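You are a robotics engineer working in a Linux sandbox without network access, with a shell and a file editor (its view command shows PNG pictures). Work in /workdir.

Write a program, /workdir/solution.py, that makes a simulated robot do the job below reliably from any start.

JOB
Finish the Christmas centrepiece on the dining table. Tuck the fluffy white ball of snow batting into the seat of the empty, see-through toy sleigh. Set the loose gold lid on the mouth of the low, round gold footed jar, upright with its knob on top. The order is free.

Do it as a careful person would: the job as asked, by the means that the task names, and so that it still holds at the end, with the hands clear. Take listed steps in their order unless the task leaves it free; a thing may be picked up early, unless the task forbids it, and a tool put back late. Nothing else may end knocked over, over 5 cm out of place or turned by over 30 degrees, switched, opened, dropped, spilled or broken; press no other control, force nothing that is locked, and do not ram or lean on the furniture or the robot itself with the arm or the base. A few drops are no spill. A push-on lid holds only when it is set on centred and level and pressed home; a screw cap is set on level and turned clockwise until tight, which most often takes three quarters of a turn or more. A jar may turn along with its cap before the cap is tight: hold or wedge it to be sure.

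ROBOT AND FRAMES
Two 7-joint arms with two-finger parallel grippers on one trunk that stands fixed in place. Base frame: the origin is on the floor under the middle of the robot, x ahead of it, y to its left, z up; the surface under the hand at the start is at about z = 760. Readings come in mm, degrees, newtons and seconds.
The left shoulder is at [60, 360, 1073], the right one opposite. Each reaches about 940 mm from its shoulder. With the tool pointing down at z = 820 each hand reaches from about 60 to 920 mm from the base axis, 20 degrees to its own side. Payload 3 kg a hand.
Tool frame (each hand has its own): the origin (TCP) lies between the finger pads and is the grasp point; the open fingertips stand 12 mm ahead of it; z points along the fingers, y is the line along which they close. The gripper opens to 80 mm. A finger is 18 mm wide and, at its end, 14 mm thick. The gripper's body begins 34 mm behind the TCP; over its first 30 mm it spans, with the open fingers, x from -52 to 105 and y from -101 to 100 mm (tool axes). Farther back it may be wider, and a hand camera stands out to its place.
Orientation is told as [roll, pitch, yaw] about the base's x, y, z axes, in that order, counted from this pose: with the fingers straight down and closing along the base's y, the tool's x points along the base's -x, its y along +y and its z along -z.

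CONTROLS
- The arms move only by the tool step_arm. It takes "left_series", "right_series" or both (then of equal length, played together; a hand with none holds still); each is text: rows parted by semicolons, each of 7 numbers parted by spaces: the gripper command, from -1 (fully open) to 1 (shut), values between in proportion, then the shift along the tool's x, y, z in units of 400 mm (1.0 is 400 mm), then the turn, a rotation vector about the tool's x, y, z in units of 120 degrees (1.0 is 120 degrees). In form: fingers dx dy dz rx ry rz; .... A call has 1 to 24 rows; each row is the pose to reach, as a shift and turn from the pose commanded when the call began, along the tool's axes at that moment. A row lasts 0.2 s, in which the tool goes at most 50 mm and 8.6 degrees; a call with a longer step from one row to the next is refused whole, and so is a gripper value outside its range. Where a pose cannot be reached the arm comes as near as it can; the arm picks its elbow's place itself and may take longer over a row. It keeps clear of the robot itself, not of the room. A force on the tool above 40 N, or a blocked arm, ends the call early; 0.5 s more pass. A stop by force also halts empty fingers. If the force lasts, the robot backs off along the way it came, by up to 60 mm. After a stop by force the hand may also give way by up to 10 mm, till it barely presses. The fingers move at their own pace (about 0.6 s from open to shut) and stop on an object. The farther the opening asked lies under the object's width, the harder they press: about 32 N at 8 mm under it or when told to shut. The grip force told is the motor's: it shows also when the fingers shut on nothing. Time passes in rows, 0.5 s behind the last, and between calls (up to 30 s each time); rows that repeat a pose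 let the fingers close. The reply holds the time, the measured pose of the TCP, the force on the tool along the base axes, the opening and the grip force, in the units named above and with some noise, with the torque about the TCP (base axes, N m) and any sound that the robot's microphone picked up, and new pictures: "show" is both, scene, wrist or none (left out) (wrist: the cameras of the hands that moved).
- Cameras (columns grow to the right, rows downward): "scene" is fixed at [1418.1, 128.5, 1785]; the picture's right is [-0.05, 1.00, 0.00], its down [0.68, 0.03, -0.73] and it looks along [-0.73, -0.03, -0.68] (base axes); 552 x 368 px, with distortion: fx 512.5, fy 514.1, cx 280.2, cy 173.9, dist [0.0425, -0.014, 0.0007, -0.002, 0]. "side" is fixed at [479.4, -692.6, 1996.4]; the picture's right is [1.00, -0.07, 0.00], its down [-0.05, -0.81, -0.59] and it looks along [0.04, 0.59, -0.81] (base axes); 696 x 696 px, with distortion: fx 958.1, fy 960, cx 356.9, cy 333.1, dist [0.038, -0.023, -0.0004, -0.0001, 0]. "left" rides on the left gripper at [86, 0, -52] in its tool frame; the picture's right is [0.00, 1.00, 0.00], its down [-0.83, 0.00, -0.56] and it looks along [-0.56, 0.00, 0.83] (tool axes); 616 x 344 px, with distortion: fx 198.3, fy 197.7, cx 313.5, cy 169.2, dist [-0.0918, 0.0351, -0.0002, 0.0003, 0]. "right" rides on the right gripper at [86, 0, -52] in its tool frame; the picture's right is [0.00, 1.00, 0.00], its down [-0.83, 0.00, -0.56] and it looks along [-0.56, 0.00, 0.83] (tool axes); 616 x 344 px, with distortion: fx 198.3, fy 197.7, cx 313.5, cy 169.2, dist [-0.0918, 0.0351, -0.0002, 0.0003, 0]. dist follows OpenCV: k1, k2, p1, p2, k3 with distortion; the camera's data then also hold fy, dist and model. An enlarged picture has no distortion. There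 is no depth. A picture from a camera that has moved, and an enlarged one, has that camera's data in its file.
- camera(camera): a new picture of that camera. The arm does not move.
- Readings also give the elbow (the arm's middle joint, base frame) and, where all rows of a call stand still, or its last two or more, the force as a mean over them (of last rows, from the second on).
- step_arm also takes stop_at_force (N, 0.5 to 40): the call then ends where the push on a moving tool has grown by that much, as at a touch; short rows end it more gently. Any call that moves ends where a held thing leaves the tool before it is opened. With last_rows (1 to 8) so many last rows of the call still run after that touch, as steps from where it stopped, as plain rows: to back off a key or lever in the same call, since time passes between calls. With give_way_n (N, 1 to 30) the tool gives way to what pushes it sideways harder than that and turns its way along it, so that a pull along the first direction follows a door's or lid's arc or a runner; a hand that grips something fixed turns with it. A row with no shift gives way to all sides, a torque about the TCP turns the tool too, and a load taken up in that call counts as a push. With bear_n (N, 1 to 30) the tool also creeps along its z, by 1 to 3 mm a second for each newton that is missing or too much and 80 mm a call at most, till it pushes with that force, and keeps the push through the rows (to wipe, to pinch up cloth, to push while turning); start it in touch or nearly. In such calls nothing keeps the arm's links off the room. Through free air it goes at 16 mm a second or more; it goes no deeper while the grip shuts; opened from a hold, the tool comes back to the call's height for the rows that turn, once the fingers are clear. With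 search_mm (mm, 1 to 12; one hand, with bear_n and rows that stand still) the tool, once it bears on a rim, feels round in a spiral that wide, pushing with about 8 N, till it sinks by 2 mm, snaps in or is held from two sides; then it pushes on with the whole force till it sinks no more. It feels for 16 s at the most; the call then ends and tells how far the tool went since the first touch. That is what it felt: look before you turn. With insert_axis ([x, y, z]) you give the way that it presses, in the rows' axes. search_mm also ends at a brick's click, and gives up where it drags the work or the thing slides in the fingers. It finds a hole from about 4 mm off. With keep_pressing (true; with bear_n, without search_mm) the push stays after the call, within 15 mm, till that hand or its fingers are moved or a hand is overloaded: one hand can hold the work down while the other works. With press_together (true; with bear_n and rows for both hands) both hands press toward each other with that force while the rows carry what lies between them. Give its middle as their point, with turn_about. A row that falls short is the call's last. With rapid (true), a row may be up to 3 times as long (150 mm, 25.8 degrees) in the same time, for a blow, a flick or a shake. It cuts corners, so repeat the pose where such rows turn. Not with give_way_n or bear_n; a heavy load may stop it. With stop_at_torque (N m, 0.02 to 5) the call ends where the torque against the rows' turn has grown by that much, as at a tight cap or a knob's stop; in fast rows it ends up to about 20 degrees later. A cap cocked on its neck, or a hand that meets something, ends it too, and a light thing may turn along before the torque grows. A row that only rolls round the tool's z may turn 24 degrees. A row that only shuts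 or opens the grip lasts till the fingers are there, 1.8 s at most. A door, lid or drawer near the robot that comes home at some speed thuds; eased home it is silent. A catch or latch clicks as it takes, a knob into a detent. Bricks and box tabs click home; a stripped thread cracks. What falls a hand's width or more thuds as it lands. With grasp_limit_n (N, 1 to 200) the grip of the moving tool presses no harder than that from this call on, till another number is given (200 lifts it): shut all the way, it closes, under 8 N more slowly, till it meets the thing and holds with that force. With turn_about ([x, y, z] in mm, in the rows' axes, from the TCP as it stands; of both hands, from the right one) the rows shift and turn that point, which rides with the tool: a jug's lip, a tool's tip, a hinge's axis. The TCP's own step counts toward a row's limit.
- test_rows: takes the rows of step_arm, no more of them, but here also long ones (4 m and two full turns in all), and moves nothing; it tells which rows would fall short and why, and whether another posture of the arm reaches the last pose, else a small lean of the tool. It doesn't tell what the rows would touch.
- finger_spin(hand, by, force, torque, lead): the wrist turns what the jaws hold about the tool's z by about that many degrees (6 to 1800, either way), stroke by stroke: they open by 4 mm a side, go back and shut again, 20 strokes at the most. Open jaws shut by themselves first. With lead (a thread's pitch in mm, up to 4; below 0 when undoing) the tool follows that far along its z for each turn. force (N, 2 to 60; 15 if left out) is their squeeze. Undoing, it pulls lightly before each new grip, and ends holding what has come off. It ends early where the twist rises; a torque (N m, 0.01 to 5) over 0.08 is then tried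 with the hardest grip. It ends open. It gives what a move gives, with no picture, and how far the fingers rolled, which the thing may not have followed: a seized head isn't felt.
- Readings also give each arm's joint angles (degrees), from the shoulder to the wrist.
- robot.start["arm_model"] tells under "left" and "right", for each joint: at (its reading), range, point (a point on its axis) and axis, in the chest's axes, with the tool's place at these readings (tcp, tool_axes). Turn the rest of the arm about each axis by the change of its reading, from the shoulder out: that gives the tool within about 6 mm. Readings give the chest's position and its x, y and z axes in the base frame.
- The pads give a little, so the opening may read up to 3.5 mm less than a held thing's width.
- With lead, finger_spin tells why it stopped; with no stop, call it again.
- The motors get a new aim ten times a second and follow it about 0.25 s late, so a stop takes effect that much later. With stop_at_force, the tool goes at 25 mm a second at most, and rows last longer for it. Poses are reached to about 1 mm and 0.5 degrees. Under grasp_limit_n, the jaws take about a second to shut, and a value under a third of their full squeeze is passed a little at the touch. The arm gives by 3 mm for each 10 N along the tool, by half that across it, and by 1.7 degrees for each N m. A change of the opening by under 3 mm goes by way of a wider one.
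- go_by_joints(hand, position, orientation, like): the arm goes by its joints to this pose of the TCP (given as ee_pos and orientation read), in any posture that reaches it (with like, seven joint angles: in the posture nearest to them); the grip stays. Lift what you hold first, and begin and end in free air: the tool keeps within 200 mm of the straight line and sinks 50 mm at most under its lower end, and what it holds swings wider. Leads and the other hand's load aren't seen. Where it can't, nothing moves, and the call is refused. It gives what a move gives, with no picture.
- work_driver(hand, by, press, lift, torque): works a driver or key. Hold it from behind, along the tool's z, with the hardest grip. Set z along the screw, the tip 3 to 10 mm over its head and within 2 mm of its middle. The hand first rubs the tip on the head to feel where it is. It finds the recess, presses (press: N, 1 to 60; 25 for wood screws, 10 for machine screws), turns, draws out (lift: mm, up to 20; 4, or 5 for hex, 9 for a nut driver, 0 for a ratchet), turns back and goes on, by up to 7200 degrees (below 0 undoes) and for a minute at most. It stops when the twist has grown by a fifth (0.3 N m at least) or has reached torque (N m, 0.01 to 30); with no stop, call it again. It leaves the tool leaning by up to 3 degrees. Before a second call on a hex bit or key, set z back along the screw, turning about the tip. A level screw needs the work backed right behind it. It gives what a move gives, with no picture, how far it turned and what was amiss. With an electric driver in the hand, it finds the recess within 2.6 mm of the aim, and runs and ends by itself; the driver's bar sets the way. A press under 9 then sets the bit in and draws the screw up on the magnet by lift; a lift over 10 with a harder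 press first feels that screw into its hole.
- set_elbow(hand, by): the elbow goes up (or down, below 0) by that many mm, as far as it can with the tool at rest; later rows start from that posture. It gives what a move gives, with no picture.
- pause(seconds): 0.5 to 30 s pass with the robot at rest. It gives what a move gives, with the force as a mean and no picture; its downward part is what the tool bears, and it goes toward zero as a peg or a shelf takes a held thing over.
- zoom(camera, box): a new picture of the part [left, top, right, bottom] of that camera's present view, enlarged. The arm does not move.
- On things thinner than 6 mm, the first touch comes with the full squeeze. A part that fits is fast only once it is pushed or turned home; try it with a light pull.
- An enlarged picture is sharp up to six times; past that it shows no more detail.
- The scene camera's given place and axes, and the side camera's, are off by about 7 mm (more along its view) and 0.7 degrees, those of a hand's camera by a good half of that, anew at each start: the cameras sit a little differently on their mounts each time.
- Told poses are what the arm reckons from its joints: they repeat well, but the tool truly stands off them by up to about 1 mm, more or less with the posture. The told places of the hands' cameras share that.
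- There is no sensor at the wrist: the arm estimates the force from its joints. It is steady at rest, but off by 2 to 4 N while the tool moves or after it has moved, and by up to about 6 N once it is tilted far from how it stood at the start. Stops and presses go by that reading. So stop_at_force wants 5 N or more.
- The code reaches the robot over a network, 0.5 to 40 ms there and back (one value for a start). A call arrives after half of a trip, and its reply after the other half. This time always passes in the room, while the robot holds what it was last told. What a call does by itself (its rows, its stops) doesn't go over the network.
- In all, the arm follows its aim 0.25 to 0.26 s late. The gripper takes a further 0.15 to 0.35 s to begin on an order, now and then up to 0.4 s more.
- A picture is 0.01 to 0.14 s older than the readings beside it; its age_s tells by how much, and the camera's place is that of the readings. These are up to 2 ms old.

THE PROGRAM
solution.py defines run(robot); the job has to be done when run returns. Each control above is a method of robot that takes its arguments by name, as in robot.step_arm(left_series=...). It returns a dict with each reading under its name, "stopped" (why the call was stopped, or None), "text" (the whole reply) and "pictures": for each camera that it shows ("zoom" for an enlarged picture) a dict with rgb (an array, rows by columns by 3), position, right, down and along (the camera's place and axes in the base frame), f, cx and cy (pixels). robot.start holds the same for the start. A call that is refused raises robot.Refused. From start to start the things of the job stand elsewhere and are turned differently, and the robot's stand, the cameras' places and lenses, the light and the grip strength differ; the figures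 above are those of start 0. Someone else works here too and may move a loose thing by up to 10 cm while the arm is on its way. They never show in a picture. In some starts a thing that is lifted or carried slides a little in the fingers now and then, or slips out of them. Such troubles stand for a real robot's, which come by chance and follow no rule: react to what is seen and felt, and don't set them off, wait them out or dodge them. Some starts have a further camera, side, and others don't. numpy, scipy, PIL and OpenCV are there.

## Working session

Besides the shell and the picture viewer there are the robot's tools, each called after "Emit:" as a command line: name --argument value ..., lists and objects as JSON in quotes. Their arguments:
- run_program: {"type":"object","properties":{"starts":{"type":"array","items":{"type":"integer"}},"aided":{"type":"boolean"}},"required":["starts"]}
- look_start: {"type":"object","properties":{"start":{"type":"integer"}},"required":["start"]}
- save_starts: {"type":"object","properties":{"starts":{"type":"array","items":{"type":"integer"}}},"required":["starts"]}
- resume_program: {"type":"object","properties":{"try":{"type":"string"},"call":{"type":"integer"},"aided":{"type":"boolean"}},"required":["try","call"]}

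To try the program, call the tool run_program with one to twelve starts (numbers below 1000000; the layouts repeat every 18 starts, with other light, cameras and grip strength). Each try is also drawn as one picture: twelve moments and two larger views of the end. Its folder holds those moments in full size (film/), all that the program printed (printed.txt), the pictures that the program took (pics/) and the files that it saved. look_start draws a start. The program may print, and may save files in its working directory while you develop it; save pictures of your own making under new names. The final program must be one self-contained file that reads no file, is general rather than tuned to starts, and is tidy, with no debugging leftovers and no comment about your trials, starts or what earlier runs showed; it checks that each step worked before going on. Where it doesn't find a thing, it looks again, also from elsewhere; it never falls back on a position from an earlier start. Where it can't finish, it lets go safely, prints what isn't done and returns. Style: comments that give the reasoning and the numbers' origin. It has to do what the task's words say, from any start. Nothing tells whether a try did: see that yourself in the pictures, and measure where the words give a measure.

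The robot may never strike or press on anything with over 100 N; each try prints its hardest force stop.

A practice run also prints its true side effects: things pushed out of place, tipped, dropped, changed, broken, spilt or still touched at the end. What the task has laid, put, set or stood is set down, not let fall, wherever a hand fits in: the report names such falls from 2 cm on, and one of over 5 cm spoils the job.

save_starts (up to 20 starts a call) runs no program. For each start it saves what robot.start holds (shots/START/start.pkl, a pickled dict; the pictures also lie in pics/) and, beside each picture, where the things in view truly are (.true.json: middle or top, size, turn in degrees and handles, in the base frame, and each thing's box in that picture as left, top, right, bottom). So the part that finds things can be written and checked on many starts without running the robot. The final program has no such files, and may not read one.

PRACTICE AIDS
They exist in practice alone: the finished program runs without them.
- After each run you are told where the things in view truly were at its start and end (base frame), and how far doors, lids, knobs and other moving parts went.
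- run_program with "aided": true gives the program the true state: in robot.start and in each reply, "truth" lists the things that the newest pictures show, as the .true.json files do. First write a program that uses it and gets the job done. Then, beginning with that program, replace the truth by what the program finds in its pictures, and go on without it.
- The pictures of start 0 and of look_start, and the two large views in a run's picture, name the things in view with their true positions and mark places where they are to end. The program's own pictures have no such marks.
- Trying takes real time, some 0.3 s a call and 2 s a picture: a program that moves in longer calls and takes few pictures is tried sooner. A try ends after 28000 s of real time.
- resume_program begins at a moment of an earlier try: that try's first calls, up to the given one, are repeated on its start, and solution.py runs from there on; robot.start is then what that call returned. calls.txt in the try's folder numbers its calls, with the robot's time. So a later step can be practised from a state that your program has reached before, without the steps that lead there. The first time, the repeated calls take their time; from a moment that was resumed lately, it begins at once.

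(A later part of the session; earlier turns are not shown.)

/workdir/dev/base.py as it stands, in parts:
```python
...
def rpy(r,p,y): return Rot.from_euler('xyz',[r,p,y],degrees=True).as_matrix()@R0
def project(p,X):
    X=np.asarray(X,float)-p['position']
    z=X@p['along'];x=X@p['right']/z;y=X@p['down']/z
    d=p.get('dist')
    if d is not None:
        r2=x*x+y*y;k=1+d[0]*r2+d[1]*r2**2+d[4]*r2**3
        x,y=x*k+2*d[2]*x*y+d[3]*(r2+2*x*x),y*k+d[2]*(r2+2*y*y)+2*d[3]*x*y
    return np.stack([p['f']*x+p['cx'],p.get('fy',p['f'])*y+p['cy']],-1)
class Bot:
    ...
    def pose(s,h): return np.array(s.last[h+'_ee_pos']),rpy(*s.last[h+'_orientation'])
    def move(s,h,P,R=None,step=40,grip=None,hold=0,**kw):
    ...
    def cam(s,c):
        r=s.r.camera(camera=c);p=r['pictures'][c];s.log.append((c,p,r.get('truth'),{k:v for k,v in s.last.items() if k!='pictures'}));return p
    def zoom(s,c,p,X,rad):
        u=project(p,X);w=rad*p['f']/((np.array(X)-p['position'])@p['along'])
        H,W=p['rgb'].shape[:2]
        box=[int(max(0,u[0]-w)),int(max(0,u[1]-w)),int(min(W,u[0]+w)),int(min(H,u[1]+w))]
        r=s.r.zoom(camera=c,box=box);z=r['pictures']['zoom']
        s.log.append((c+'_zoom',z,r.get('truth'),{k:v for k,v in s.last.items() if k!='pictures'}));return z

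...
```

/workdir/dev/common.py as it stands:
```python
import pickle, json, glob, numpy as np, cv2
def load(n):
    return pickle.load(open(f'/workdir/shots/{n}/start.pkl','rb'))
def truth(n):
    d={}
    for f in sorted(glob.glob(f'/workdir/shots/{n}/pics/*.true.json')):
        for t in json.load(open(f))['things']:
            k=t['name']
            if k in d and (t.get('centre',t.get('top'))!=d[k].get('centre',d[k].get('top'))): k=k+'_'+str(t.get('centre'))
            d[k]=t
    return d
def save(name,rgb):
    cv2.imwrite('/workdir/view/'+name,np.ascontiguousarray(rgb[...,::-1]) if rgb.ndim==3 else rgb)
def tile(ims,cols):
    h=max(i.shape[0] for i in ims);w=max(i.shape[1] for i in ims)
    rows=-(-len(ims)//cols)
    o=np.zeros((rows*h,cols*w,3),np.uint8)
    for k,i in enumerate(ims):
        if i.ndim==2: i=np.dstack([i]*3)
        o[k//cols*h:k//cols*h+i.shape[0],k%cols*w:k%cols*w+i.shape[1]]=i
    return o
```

Emit:
run_program --starts '[5]' --aided true

```text
start 5: the program ran to its end; ended at 52 s after 59 calls; force stops 0; side effects: none; picture: runs/003_start5/film.png
truly, at the start (base frame, mm): tuft of snow batting middle [431.0, -150.0, 789.0]; left sleigh seat top [758.0, -48.0, 795.0], turned -115.0 degrees; jar lid middle [383.0, 122.0, 813.0], turned 62.0 degrees; footed jar middle [740.0, 152.0, 829.0], turned -90.0 degrees; domed urn lid middle [876.0, -320.0, 1281.0], turned -90.0 degrees; tall brass urn middle [876.0, -320.0, 993.0], turned -90.0 degrees; hammered ball ornament middle [616.0, -97.0, 798.0], turned -120.0 degrees; deer figurine middle [727.0, 311.0, 846.0], turned -127.0 degrees; toy sleigh middle [757.0, -49.0, 831.0], turned -115.0 degrees
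truly, at the end (base frame, mm): tuft of snow batting middle [431.0, -150.0, 789.0]; left sleigh seat top [758.0, -48.0, 795.0], turned -115.0 degrees; jar lid middle [341.0, 60.0, 813.0], turned 60.0 degrees; footed jar middle [740.0, 152.0, 829.0], turned -90.0 degrees; deer figurine middle [727.0, 311.0, 846.0], turned -127.0 degrees; hammered ball ornament middle [637.0, -463.0, 798.0], turned -49.0 degrees; hammered ball ornament middle [616.0, -97.0, 798.0], turned -120.0 degrees; tall brass urn middle [876.0, -320.0, 993.0], turned -90.0 degrees; domed urn lid middle [876.0, -320.0, 1281.0], turned -90.0 degrees; table runner middle [746.0, -313.0, 761.0], its own corners [[572.0, 605.0, 761.0], [572.0, -1226.0, 761.0], [917.0, -1229.0, 761.0], [917.0, 602.0, 761.0]], 100% lying open
truly, parts that move: lantern door turns from 0 (shut) to 120 (open) degrees: 0 at the start, 0 to 0 on the way, 0 at the end
move left [ 400  400 1150] -> [399.7, 399.8, 1149.4] [0.0, -0.2, 0.0] [1.0, -1.3, 0.6] 80.1 None
move right [ 768.  -49. 1082.] -> [727.3, -91.2, 1107.0] [0.0, 12.0, 0.2] [0.8, -0.6, -1.8] 80.1 None
move right [ 780.    0. 1027.] -> [727.2, -91.4, 1107.2] [0.0, 12.1, 0.2] [0.8, 0.4, -2.6] 80.1 None
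move right [ 757.  -47. 1034.] -> [727.6, -88.6, 1099.8] [0.2, 11.8, 8.3] [-0.1, 1.1, -1.1] 80.1 None
move right [ 728. -110. 1022.] -> [728.4, -110.3, 1023.1] [-0.1, -9.0, 64.9] [0.8, 4.0, -1.5] 80.1 None
move right [ 806.  -72. 1027.] -> [766.3, -91.7, 1023.8] [7.2, 8.6, 20.9] [-0.5, 1.6, -0.2] 80.1 None
move right [ 696.  -20. 1022.] -> [696.0, -21.0, 1023.4] [0.2, -9.2, -24.7] [2.3, 0.7, -1.5] 80.1 None
move right [594.  27. 962.] -> [594.6, 28.1, 962.0] [0.0, -41.9, -25.2] [-1.2, 1.7, 0.6] 80.1 None
move right [531. 115. 964.] -> [530.7, 114.6, 964.5] [0.2, -44.0, 9.7] [-1.0, 0.7, -3.2] 80.1 None
move right [ 662.  138. 1037.] -> [662.0, 139.2, 1036.4] [-0.2, -9.0, 9.9] [-0.7, 1.6, 0.1] 80.1 None
move right [ 794.  161. 1031.] -> [682.0, 143.0, 1035.4] [0.0, -3.8, 10.0] [-0.8, 0.9, -1.3] 80.1 None
move right [ 480. -127.  955.] -> [480.6, -128.4, 955.9] [-0.1, 26.2, 24.9] [1.4, 0.1, -0.9] 80.1 None
move right [ 359. -184.  911.] -> [358.9, -184.4, 911.2] [-0.1, -29.2, 25.4] [-0.3, 1.9, -0.6] 80.1 None
move right [ 450 -300 1100] -> [451.0, -298.7, 1098.8] [-0.1, 0.1, -0.3] [-1.7, 1.5, -0.4] 80.1 None
move left [ 765.  152. 1068.] -> [749.4, 162.2, 1071.1] [-0.1, 15.3, 0.1] [-2.1, -2.0, -0.1] 80.1 None
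move left [ 740.  157. 1069.] -> [739.3, 157.5, 1068.8] [0.1, 5.9, -90.1] [1.3, -0.2, -0.6] 80.1 None
move left [ 771.  -19. 1080.] -> [760.6, 35.8, 1076.1] [-0.2, 6.0, -107.3] [1.5, 0.3, -0.5] 80.1 None
move left [ 709.  134. 1066.] -> [709.3, 134.6, 1065.3] [0.0, -4.2, 30.0] [0.3, 0.0, -1.1] 80.1 None
move left [383.  67. 989.] -> [382.5, 67.6, 989.8] [-0.1, 25.9, -90.2] [0.4, -0.2, -1.2] 80.1 None
move left [383. 174. 960.] -> [382.8, 173.8, 959.2] [0.1, -13.8, -90.0] [-0.1, -0.6, -0.7] 80.1 None
move left [383. 281. 884.] -> [382.6, 280.1, 884.0] [-0.4, -46.0, -89.9] [1.2, -0.6, -1.4] 80.1 None
```

```bash
cd /workdir/dev; python3 -c "
from common import *
L=pickle.load(open('../runs/003_start5/log.pkl','rb'))
ims=[]
for i,l in enumerate(L):
  if 'zoom' in l[0]:
    im=l[1]['rgb'][:,90:-90].copy();cv2.putText(im,str(i),(5,20),0,.7,(0,0,255),2);ims.append(im)
save('a.png',tile(ims,4))
"
```

```text
(no output)
```

View /workdir/view/a.png

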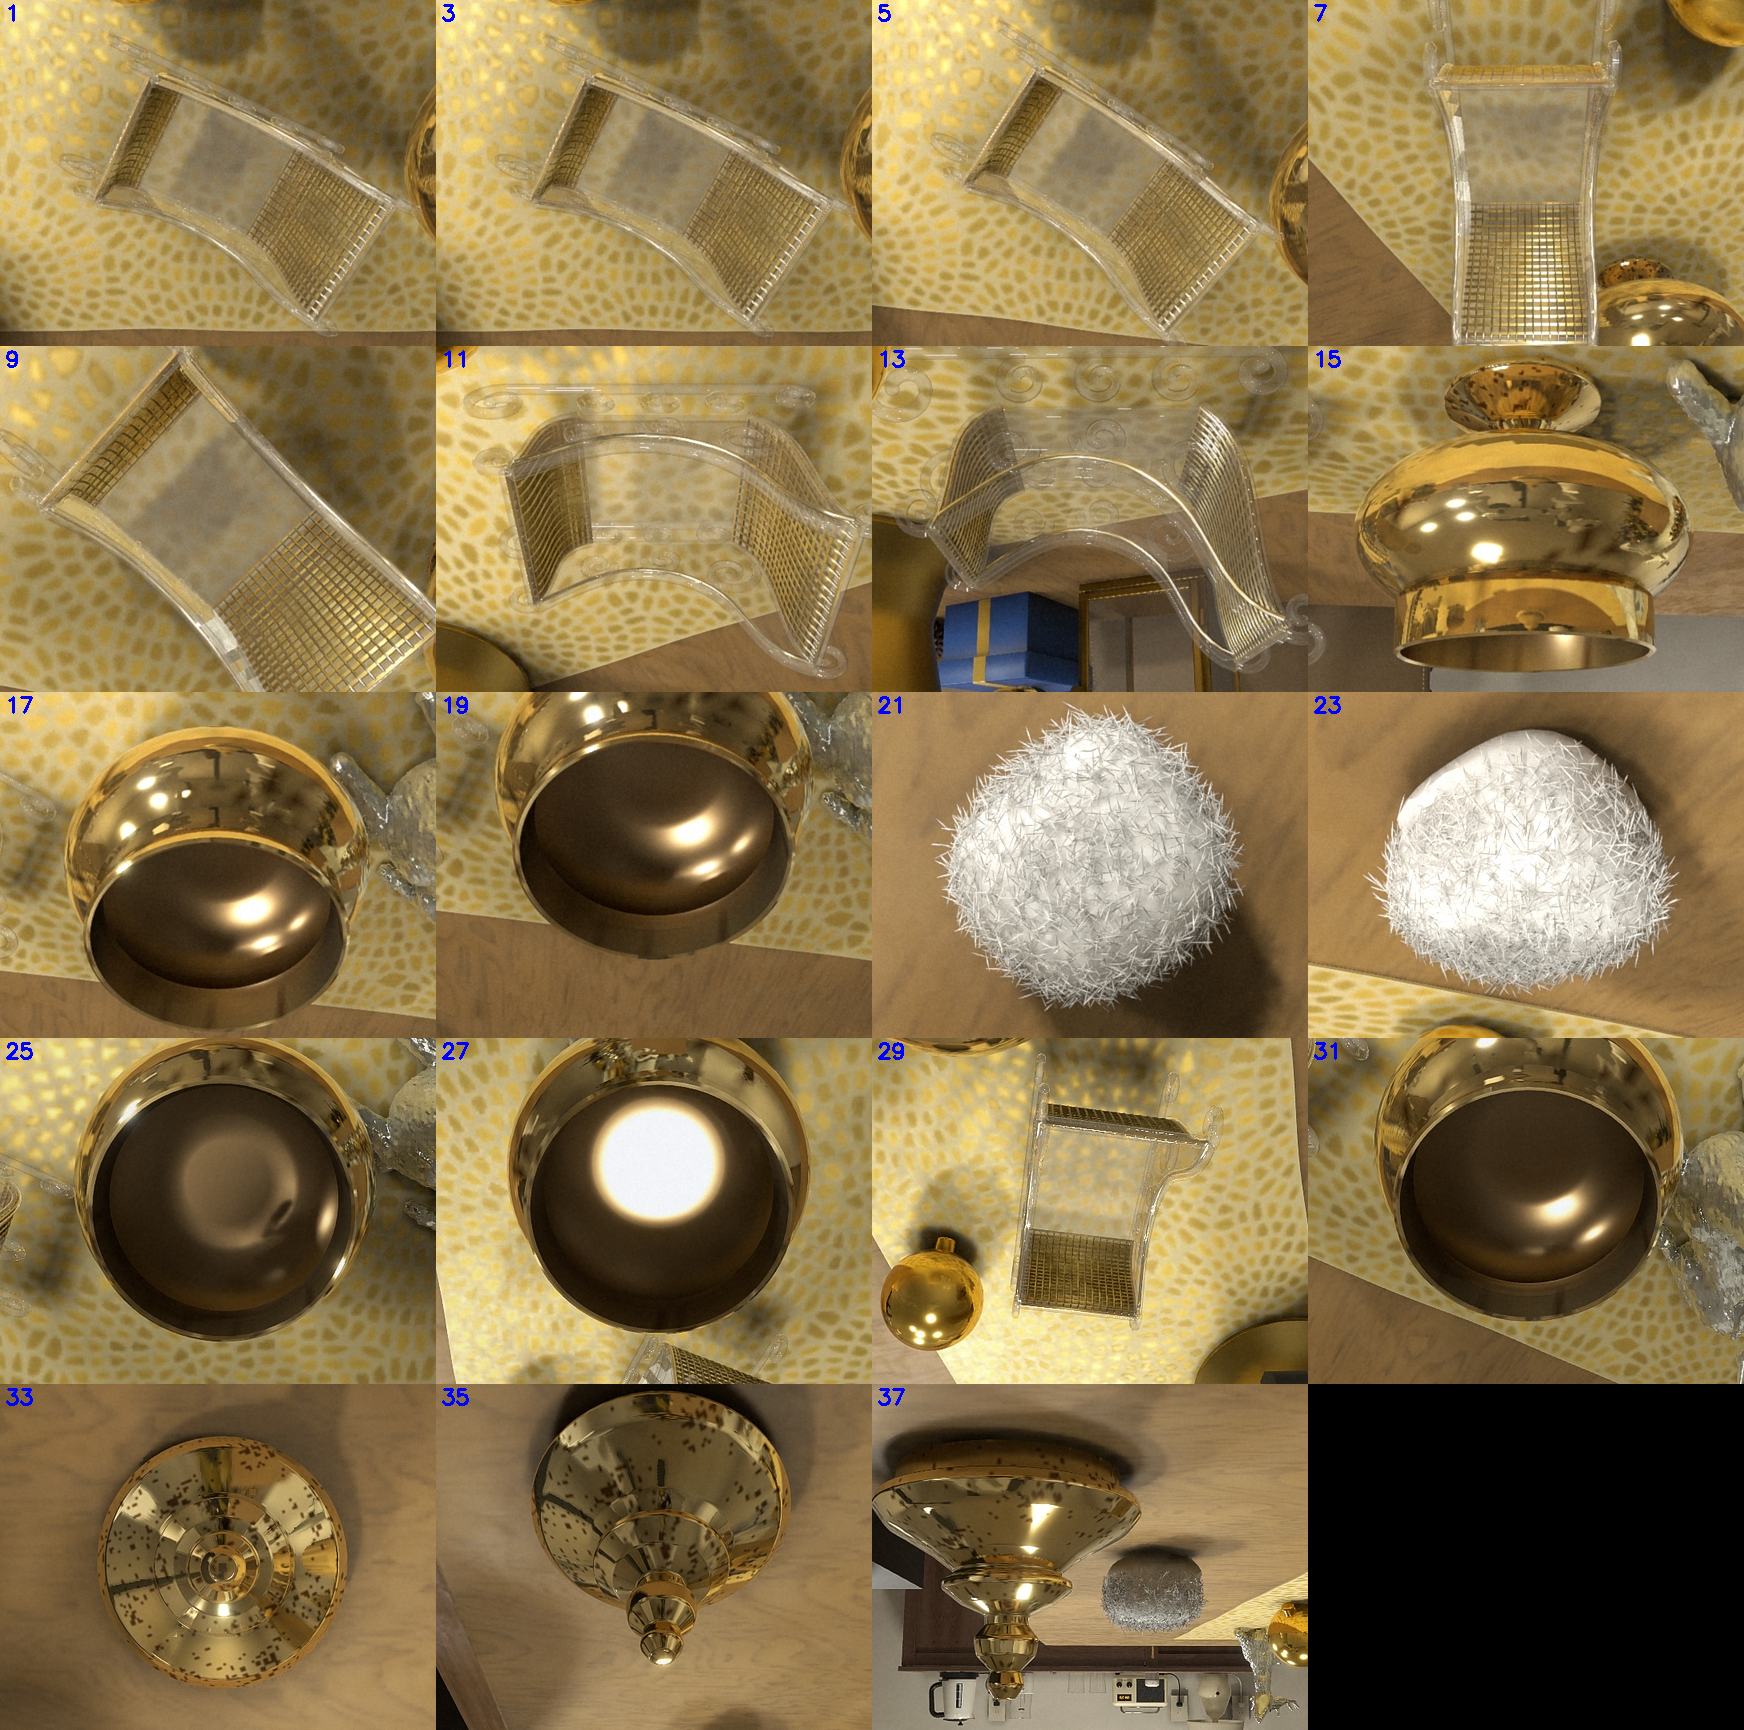

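```bash
cd /workdir/dev; cat > cal0.py <<'E'
from common import *
from base import *
from scipy.optimize import least_squares
def rays(p,uv):
    uv=np.asarray(uv,float).reshape(-1,1,2)
    K=np.array([[p['f'],0,p['cx']],[0,p.get('fy',p['f']),p['cy']],[0,0,1]])
    xy=cv2.undistortPointsIter(uv,K,np.array(p.get('dist',np.zeros(5))),None,None,(3,50,1e-6)).reshape(-1,2)
    return xy[:,:1]*p['right']+xy[:,1:]*p['down']+p['along']
def onz(p,uv,z):
    d=rays(p,uv);return p['position']+d*((z-p['position'][2])/d[:,2])[:,None]
def samp(p,X,img=None,off=.5):
    u=(project(p,X)-off).astype(np.float32)
    return cv2.remap(p['rgb'] if img is None else img,u[...,0],u[...,1],cv2.INTER_CUBIC)
def corr(p,c):
    A=np.array([p['right'],p['down'],p['along']]).T
    B=A@Rot.from_rotvec(c[3:],degrees=True).as_matrix()
    return dict(p,position=p['position']+A@c[:3],right=B[:,0],down=B[:,1],along=B[:,2])
def bp(g,a=1,b=5):
    g=np.log(g.astype(np.float32)+10);return cv2.GaussianBlur(g,(0,0),a)-cv2.GaussianBlur(g,(0,0),b)
def calib(P):
    xs=np.arange(450,1000,1.);ys=np.arange(-500,600,1.)
    X=np.stack(np.broadcast_arrays(xs[:,None],ys[None],762.),-1)
    O=[bp(samp(p,X)[...,2]) for c,p in P]
    M=[]
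    for i in range(len(P)):
      for j in range(i):
        m=[]
        for a in range(40,len(xs)-40,30):
          for b in range(40,len(ys)-40,30):
            t=O[i][a-22:a+23,b-22:b+23];w=O[j][a-38:a+39,b-38:b+39]
            if t.std()<.01 or w.std()<.01 or t.std()>.25: continue
            r=cv2.matchTemplate(w,t,cv2.TM_CCOEFF_NORMED)
            _,v,_,(x,y)=cv2.minMaxLoc(r)
            if v<.75 or min(x,y)<1 or max(x,y)>31: continue
            r2=r.copy();r2[max(0,y-4):y+5,max(0,x-4):x+5]=0
            if r2.max()>.7*v: continue
            dx=.5*(r[y,x-1]-r[y,x+1])/(r[y,x-1]-2*v+r[y,x+1]);dy=.5*(r[y-1,x]-r[y+1,x])/(r[y-1,x]-2*v+r[y+1,x])
            m.append([*project(P[i][1],X[a,b]),*project(P[j][1],X[a,b]+[y+dy-16,x+dx-16,0])])
        if m: M.append((i,j,np.array(m)))
    names=sorted({c for c,p in P})
    def res(v):
        Q=[corr(p,v[1+6*names.index(c):7+6*names.index(c)]) for c,p in P]
        return np.concatenate([(onz(Q[i],m[:,:2],v[0])-onz(Q[j],m[:,2:],v[0]))[:,:2].ravel() for i,j,m in M]+[v[1:]/np.tile([4,4,4,.4,.4,.4],len(names))])
    s=least_squares(res,np.r_[762,np.zeros(6*len(names))],loss='soft_l1',f_scale=.5)
    print(len(s.fun),'med',np.median(abs(s.fun)),'z',s.x[0],names,s.x[1:].reshape(-1,6).round(2))
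    return dict(zip(names,s.x[1:].reshape(-1,6)))
if __name__=='__main__':
    L=pickle.load(open('../runs/003_start5/log.pkl','rb'))
    for i in (0,6,10,24,28):
        p,z=L[i][1],L[i+1][1]
        H,W=z['rgb'].shape[:2]
        for off in (0,.5):
            uv=np.stack(np.meshgrid(np.arange(W)+off,np.arange(H)+off),-1)
            X=onz(z,uv,762).reshape(H,W,3)
            w=samp(p,X,off=off)
            print(i,off,np.round(cv2.phaseCorrelate(bp(w[...,2],3,9),bp(z['rgb'][...,2],3,9),cv2.createHanningWindow((W,H),5))[0],2),z['f']/p['f'])
    C=calib([(l[0].split('_')[0],l[1]) for l in L[:32]])
    pickle.dump([corr(l[1],C[l[0].split('_')[0]]) for l in L],open('cal5.pkl','wb'))
E
time python3 cal0.py
```

```text
0 0 [0.97 0.4 ] 2.761472516389309
0 0.5 [ 0.53 -0.06] 2.761472516389309
6 0 [1.42 0.34] 2.3489662128088753
6 0.5 [ 0.63 -0.04] 2.3489662128088753
10 0 [1.48 0.46] 2.632879475542108
10 0.5 [ 0.61 -0.05] 2.632879475542108
24 0 [1.03 0.41] 2.9178013111447303
24 0.5 [ 0.37 -0.1 ] 2.9178013111447303
28 0 [1.39 0.38] 2.6828038325769037
28 0.5 [ 0.53 -0.04] 2.6828038325769037
18408 med 0.2733726274771584 z 761.87421714637 ['left', 'right'] [[-1.82 -0.53 -6.37  0.15  0.06  0.12]
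 [ 1.03  0.26  1.98  0.16 -0.08  0.34]]
real	0m45.207s
user	0m46.287s
sys	0m0.414s
```

```bash
cd /workdir/dev; cat > meas.py <<'E'
from cal0 import *
def plane(p,o,a,b,ar,br,k=5,g=10):
    A=np.arange(ar[0]*k,ar[1]*k)/k;B=np.arange(br[1]*k,br[0]*k,-1)/k
    X=np.array(o)+A[None,:,None]*np.array(a)+B[:,None,None]*np.array(b)
    im=samp(p,X).copy();ov=im.copy()
    for v in range(-(-ar[0]//g)*g,ar[1],g):
        x=int((v-ar[0])*k);cv2.line(ov,(x,0),(x,9999),(0,0,255),1)
    for v in range(-(-br[0]//g)*g,br[1],g):
        y=int((br[1]-v)*k);cv2.line(ov,(0,y),(9999,y),(0,0,255),1)
    im=cv2.addWeighted(im,.7,ov,.3,0)
    for v in range(-(-ar[0]//g)*g,ar[1],g): cv2.putText(im,str(v),(int((v-ar[0])*k)-8,12),0,.38,(0,255,255),1)
    for v in range(-(-br[0]//g)*g,br[1],g): cv2.putText(im,str(v),(0,int((br[1]-v)*k)+4),0,.38,(0,255,255),1)
    return im
def axial(p,o,ar,br,k=5):
    d=np.array(o)-p['position'];a=np.array([d[1],-d[0],0]);a/=np.linalg.norm(a)
    return plane(p,o,a,[0,0,1],ar,br,k)
if __name__=='__main__':
    P=pickle.load(open('cal5.pkl','rb'))
    f=np.array([np.cos(np.radians(-115)),np.sin(np.radians(-115)),0]);l=np.array([-f[1],f[0],0])
    S=np.array([758,-48,762.])
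    save('a.png',tile([axial(P[37],[341,60,760],(-80,80),(-10,120)),axial(P[15],[740,152,762],(-90,90),(-5,145)),
      plane(P[13],S-40*l,f,[0,0,1],(-105,85),(-5,145)),axial(P[23],[431,-150,760],(-50,50),(-20,80),6)],2))
E
python3 meas.py
```

```text
(no output)
```

View /workdir/view/a.png

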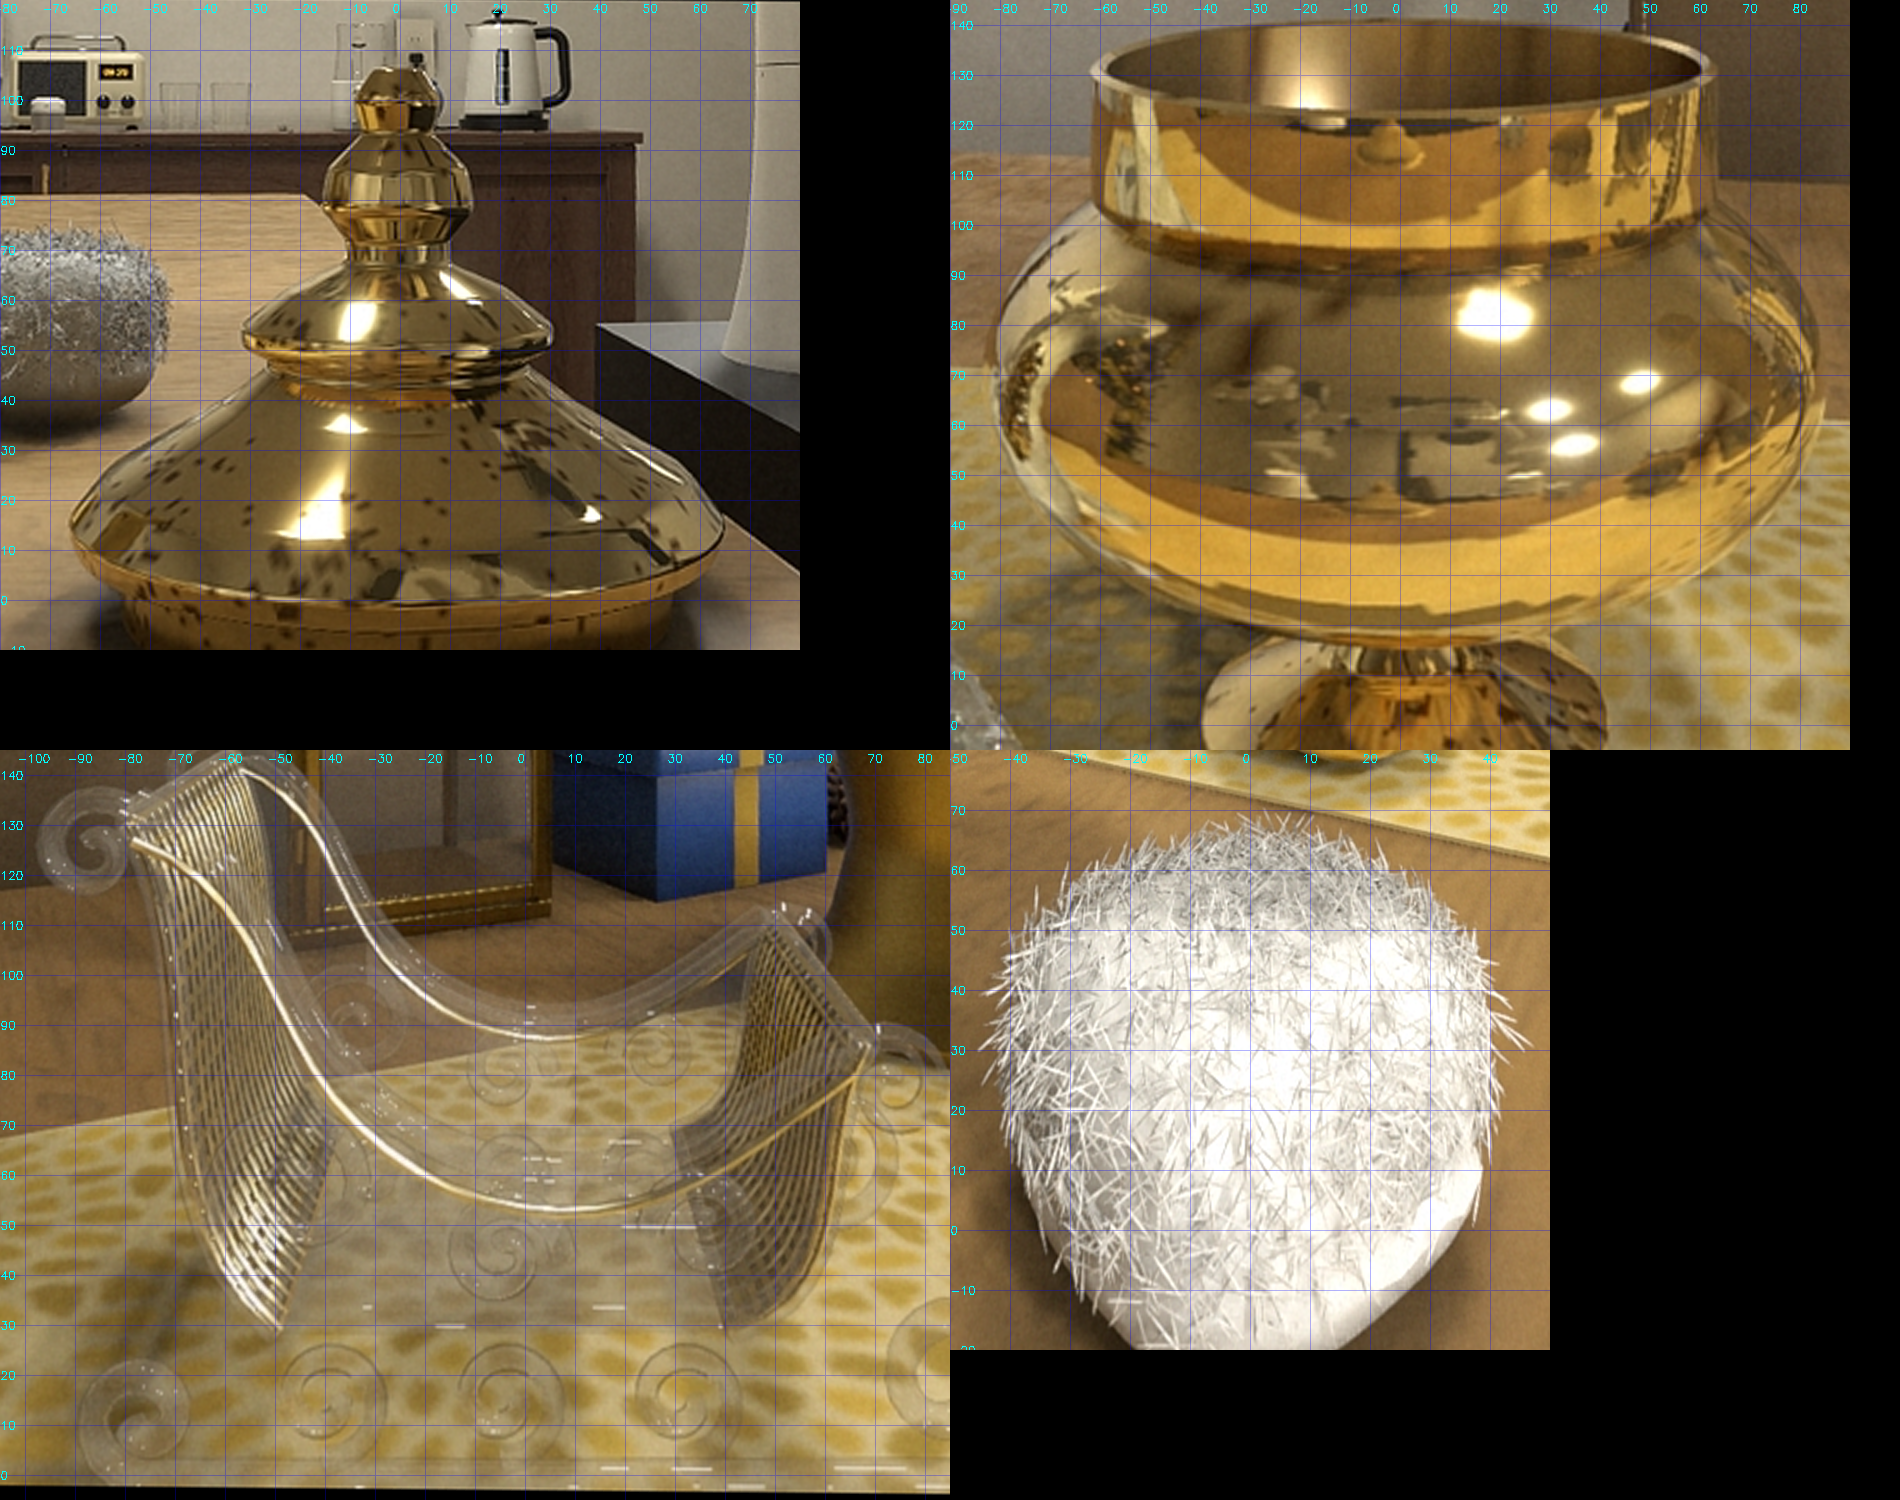

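```bash
cd /workdir/dev; cat > meas2.py <<'E'
from meas import *
P=pickle.load(open('cal5.pkl','rb'))
f=np.array([np.cos(np.radians(-115)),np.sin(np.radians(-115)),0]);l=np.array([-f[1],f[0],0])
S=np.array([758,-48,762.])
Z=np.array([0,0,1.])
save('a.png',tile([plane(P[7],S+33*Z,l,f,(-60,60),(-70,60)),plane(P[7],S-72*f,l,Z,(-60,60),(10,140)),plane(P[29],S+87*Z,l,f,(-60,60),(-40,90)),
  plane(P[27],[740,152,895],[1,0,0],[0,1,0],(-66,66),(-66,66)),plane(P[21],[431,-150,795],[1,0,0],[0,1,0],(-50,50),(-50,50),6),plane(P[11],S+38*l,f,Z,(-90,80),(0,140),4)],3))
E
python3 meas2.py
```

```text
(no output)
```

View /workdir/view/a.png

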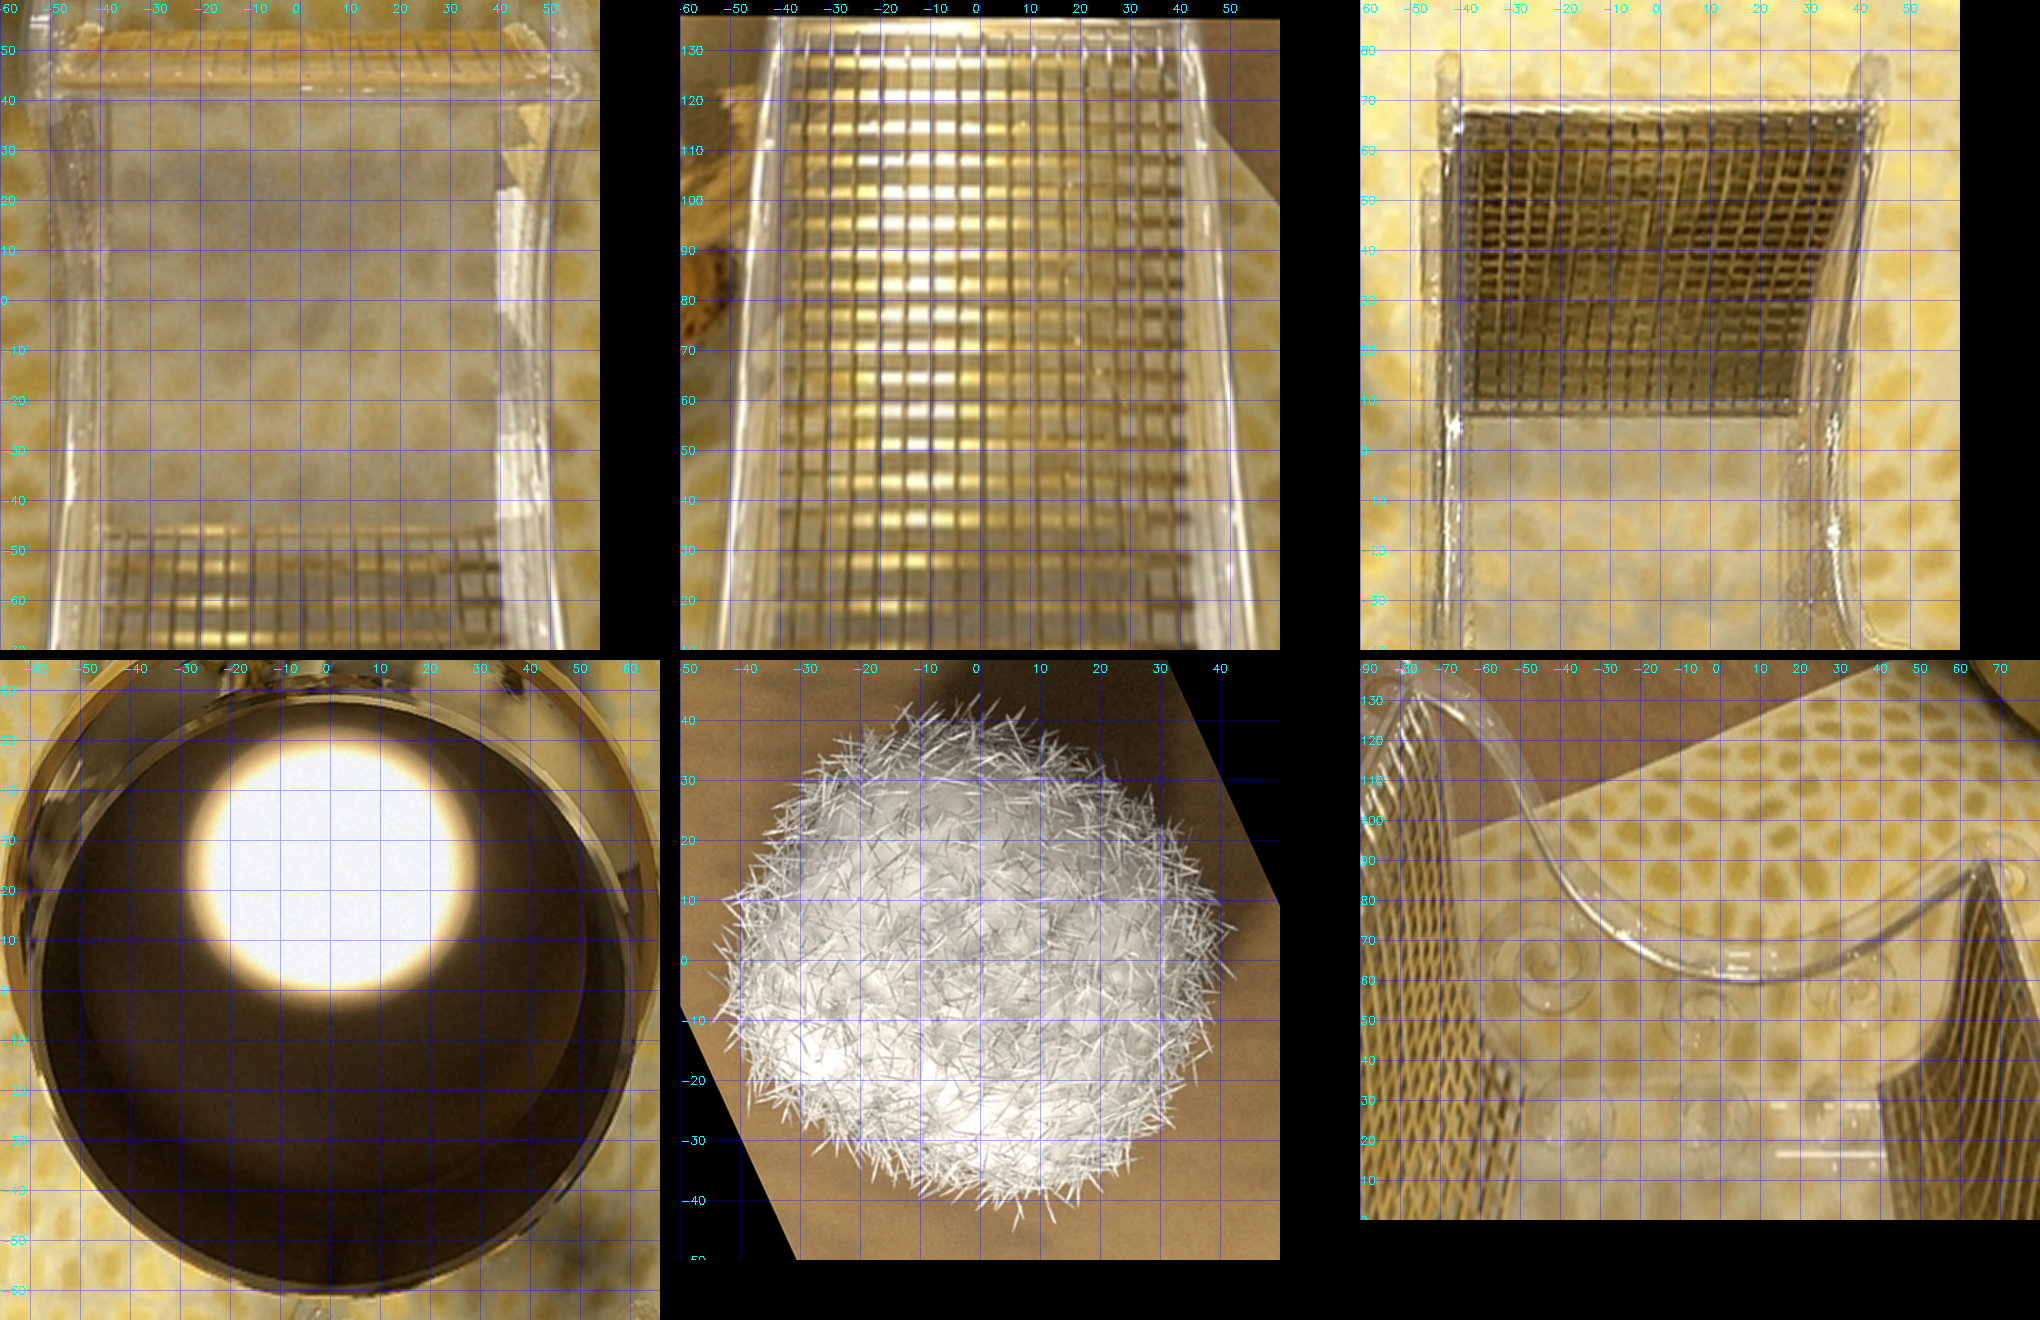

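```bash
cd /workdir; cp dev/base.py solution.py; cat >> solution.py <<'E'
def run(robot):
    b=Bot(robot)
    T={t['name']:t for t in robot.start['truth']}
    lid=np.array(T['jar lid']['centre']);jar=np.array(T['footed jar']['centre']);sl=np.array(T['left sleigh seat']['top']);tf=np.array(T['tuft of snow batting']['centre'])
    side=robot.start['pictures']['side'];sc=robot.start['pictures']['scene']
    def snap(h,name,hand=True):
        X=b.pose(h)[0]
        b.zoom('side',side,X,100)
        for t in b.log[-1][2]:
            if t['name'] in name: print('    ',{k:v for k,v in t.items() if k not in('box','size')},b.last[h+'_finger_force'])
        if hand: b.cam(h)
    h='right';N=('tuft of snow batting','toy sleigh')
    b.move(h,[tf[0],tf[1],900],rpy(0,0,50),hold=2);b.cam(h)
    b.move(h,[tf[0],tf[1],800],rpy(0,0,50),step=15,hold=2);snap(h,N)
    b.move(h,[tf[0],tf[1],800],rpy(0,0,50),grip=1,hold=4,grasp_limit_n=5);snap(h,N)
    b.move(h,[tf[0],tf[1],930],rpy(0,0,50),step=20,hold=2);snap(h,N)
    b.move(h,[sl[0],sl[1],950],rpy(0,0,65),step=25,hold=2);snap(h,N)
    b.move(h,[sl[0],sl[1],870],rpy(0,0,65),step=15,hold=2)
    for z in (855,845,840,836):
        b.move(h,[sl[0],sl[1],z],rpy(0,0,65),step=5,hold=2,stop_at_force=6)
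    snap(h,N);b.zoom('scene',sc,sl+[0,0,50],120)
    b.move(h,b.pose(h)[0],rpy(0,0,65),grip=-1,hold=4);snap(h,N)
    b.move(h,[sl[0],sl[1],950],rpy(0,0,65),step=15,hold=2);snap(h,N)
    b.move(h,[450,-250,1050],rpy(0,0,0))
    h='left';N=('jar lid','footed jar');R=rpy(0,-12,-20)
    b.move(h,[lid[0],lid[1],930],R,hold=2);b.cam(h)
    b.move(h,[lid[0],lid[1],841],R,step=15,hold=2);snap(h,N)
    b.move(h,[lid[0],lid[1],841],R,grip=1,hold=4);snap(h,N)
    b.move(h,[lid[0],lid[1],1000],R,step=20,hold=3);snap(h,N)
    b.move(h,[jar[0],jar[1],1000],R,step=25,hold=3);snap(h,N)
    b.move(h,[jar[0],jar[1],955],R,step=3,stop_at_force=6);snap(h,N)
    print(b.last['text'])
    b.move(h,b.pose(h)[0],R,grip=-1,hold=4)
    b.move(h,[jar[0],jar[1],1060],R,step=25,hold=2);snap(h,N)
    pickle.dump(b.log,open('log.pkl','wb'))
E
```

```text
(no output)
```

Emit:
run_program --starts '[4]' --aided true

```text
start 4: the program ran to its end; ended at 50 s after 50 calls; force stops 0; side effects: sleigh was pushed out of place; sleigh is still touched; batting is still touched; picture: runs/004_start4/film.png
truly, at the start (base frame, mm): tuft of snow batting middle [431.0, -150.0, 789.0]; left sleigh seat top [758.0, -48.0, 795.0], turned -115.0 degrees; jar lid middle [329.0, 110.0, 813.0], turned -15.0 degrees; footed jar middle [740.0, 152.0, 829.0], turned -90.0 degrees; hammered ball ornament middle [616.0, -97.0, 798.0], turned -120.0 degrees; deer figurine middle [727.0, 311.0, 846.0], turned -127.0 degrees; toy sleigh middle [757.0, -49.0, 831.0], turned -115.0 degrees; tall brass urn middle [875.0, -320.0, 993.0], turned -90.0 degrees
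truly, at the end (base frame, mm): tuft of snow batting middle [449.0, -251.0, 1039.0]; left sleigh seat top [449.0, -250.0, 1009.0], turned -180.0 degrees; jar lid middle [351.0, 41.0, 813.0], turned -16.0 degrees; footed jar middle [740.0, 152.0, 829.0], turned -90.0 degrees; toy sleigh middle [448.0, -250.0, 1046.0], turned -180.0 degrees; deer figurine middle [727.0, 311.0, 846.0], turned -127.0 degrees; hammered ball ornament middle [616.0, -97.0, 798.0], turned -120.0 degrees; hammered ball ornament middle [637.0, -463.0, 798.0], turned -49.0 degrees; table runner middle [746.0, -313.0, 761.0], its own corners [[573.0, 605.0, 761.0], [572.0, -1227.0, 761.0], [917.0, -1229.0, 761.0], [918.0, 602.0, 761.0]], 100% lying open; tall brass urn middle [875.0, -320.0, 993.0], turned -90.0 degrees
truly, parts that move: lantern door turns from 0 (shut) to 120 (open) degrees: 0 at the start, 0 to 0 on the way, 0 at the end
5] [-0.1, -12.1, -20.1] [0.4, 1.9, 1.2] 0.0 None
     {'name': 'jar lid', 'centre': [351.0, 41.0, 813.0], 'yaw': -16.0, 'tilt': 0, 'foot_top_z': [760.0, 867.0]} 31.6
     {'name': 'footed jar', 'centre': [740.0, 152.0, 829.0], 'yaw': -90.0, 'tilt': 0, 'foot_top_z': [762.0, 895.0]} 31.6
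move left [ 329.  110. 1000.] -> [328.7, 110.3, 1000.3] [0.0, -12.0, -19.7] [0.4, -0.3, -0.2] 0.0 None
     {'name': 'jar lid', 'centre': [351.0, 41.0, 813.0], 'yaw': -16.0, 'tilt': 0, 'foot_top_z': [760.0, 867.0]} 31.7
     {'name': 'footed jar', 'centre': [740.0, 152.0, 829.0], 'yaw': -90.0, 'tilt': 0, 'foot_top_z': [762.0, 895.0]} 31.7
move left [ 740.  152. 1000.] -> [740.3, 150.9, 999.1] [0.0, -11.8, -20.3] [-0.5, 2.1, -0.7] 0.0 None
     {'name': 'jar lid', 'centre': [351.0, 41.0, 813.0], 'yaw': -16.0, 'tilt': 0, 'foot_top_z': [760.0, 867.0]} 31.5
     {'name': 'footed jar', 'centre': [740.0, 152.0, 829.0], 'yaw': -90.0, 'tilt': 0, 'foot_top_z': [762.0, 895.0]} 31.5
move left [740. 152. 955.] -> [740.1, 152.0, 955.7] [0.0, -12.1, -20.0] [-1.4, 1.0, 1.3] 0.0 None
     {'name': 'jar lid', 'centre': [351.0, 41.0, 813.0], 'yaw': -16.0, 'tilt': 0, 'foot_top_z': [760.0, 867.0]} 31.8
     {'name': 'footed jar', 'centre': [740.0, 152.0, 829.0], 'yaw': -90.0, 'tilt': 0, 'foot_top_z': [762.0, 895.0]} 31.8
clock: 46.2
left_ee_pos: [740.1, 152.0, 955.7]
left_orientation: [0.0, -12.1, -20.0]
left_wrist_force: [-1.4, 1.0, 1.3]
left_ft_torque: [-0.33, -0.34, 0.07]
left_opening: 0.0
left_finger_force: 31.8
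left_joint angles: [6.1, 30.0, 12.3, 98.0, -8.2, 40.7, 1.8]
left_elbow: [285.2, 317.9, 1306.1]
right_ee_pos: [449.3, -250.0, 1050.2]
right_orientation: [0.1, 0.0, -0.1]
right_wrist_force: [1.0, -0.6, -1.2]
right_ft_torque: [0.08, -0.02, -0.12]
right_opening: 54.0
right_finger_force: 0.0
right_joint angles: [16.9, -23.6, -1.1, 146.4, -0.5, 57.2, 16.2]
right_elbow: [11.9, -376.0, 1396.0]
left joints allow a turn about the tool's z of: [230.0, -150.0]
chest position: [-0.1, 0.0, 1073.0]
chest axes: [[1.0, 0.0, 0.0001], [0.0, 1.0, 0.0], [-0.0001, 0.0, 1.0]]
move left [740. 152. 956.] -> [740.3, 151.9, 955.6] [0.0, -12.1, -20.0] [-1.2, 0.7, 1.1] 79.8 None
move left [ 740.  152. 1060.] -> [739.9, 152.0, 1060.0] [0.0, -12.1, -20.0] [2.2, 2.3, 0.8] 79.8 None
     {'name': 'jar lid', 'centre': [351.0, 41.0, 813.0], 'yaw': -16.0, 'tilt': 0, 'foot_top_z': [760.0, 867.0]} 0.0
     {'name': 'footed jar', 'centre': [740.0, 152.0, 829.0], 'yaw': -90.0, 'tilt': 0, 'foot_top_z': [762.0, 895.0]} 0.0
```

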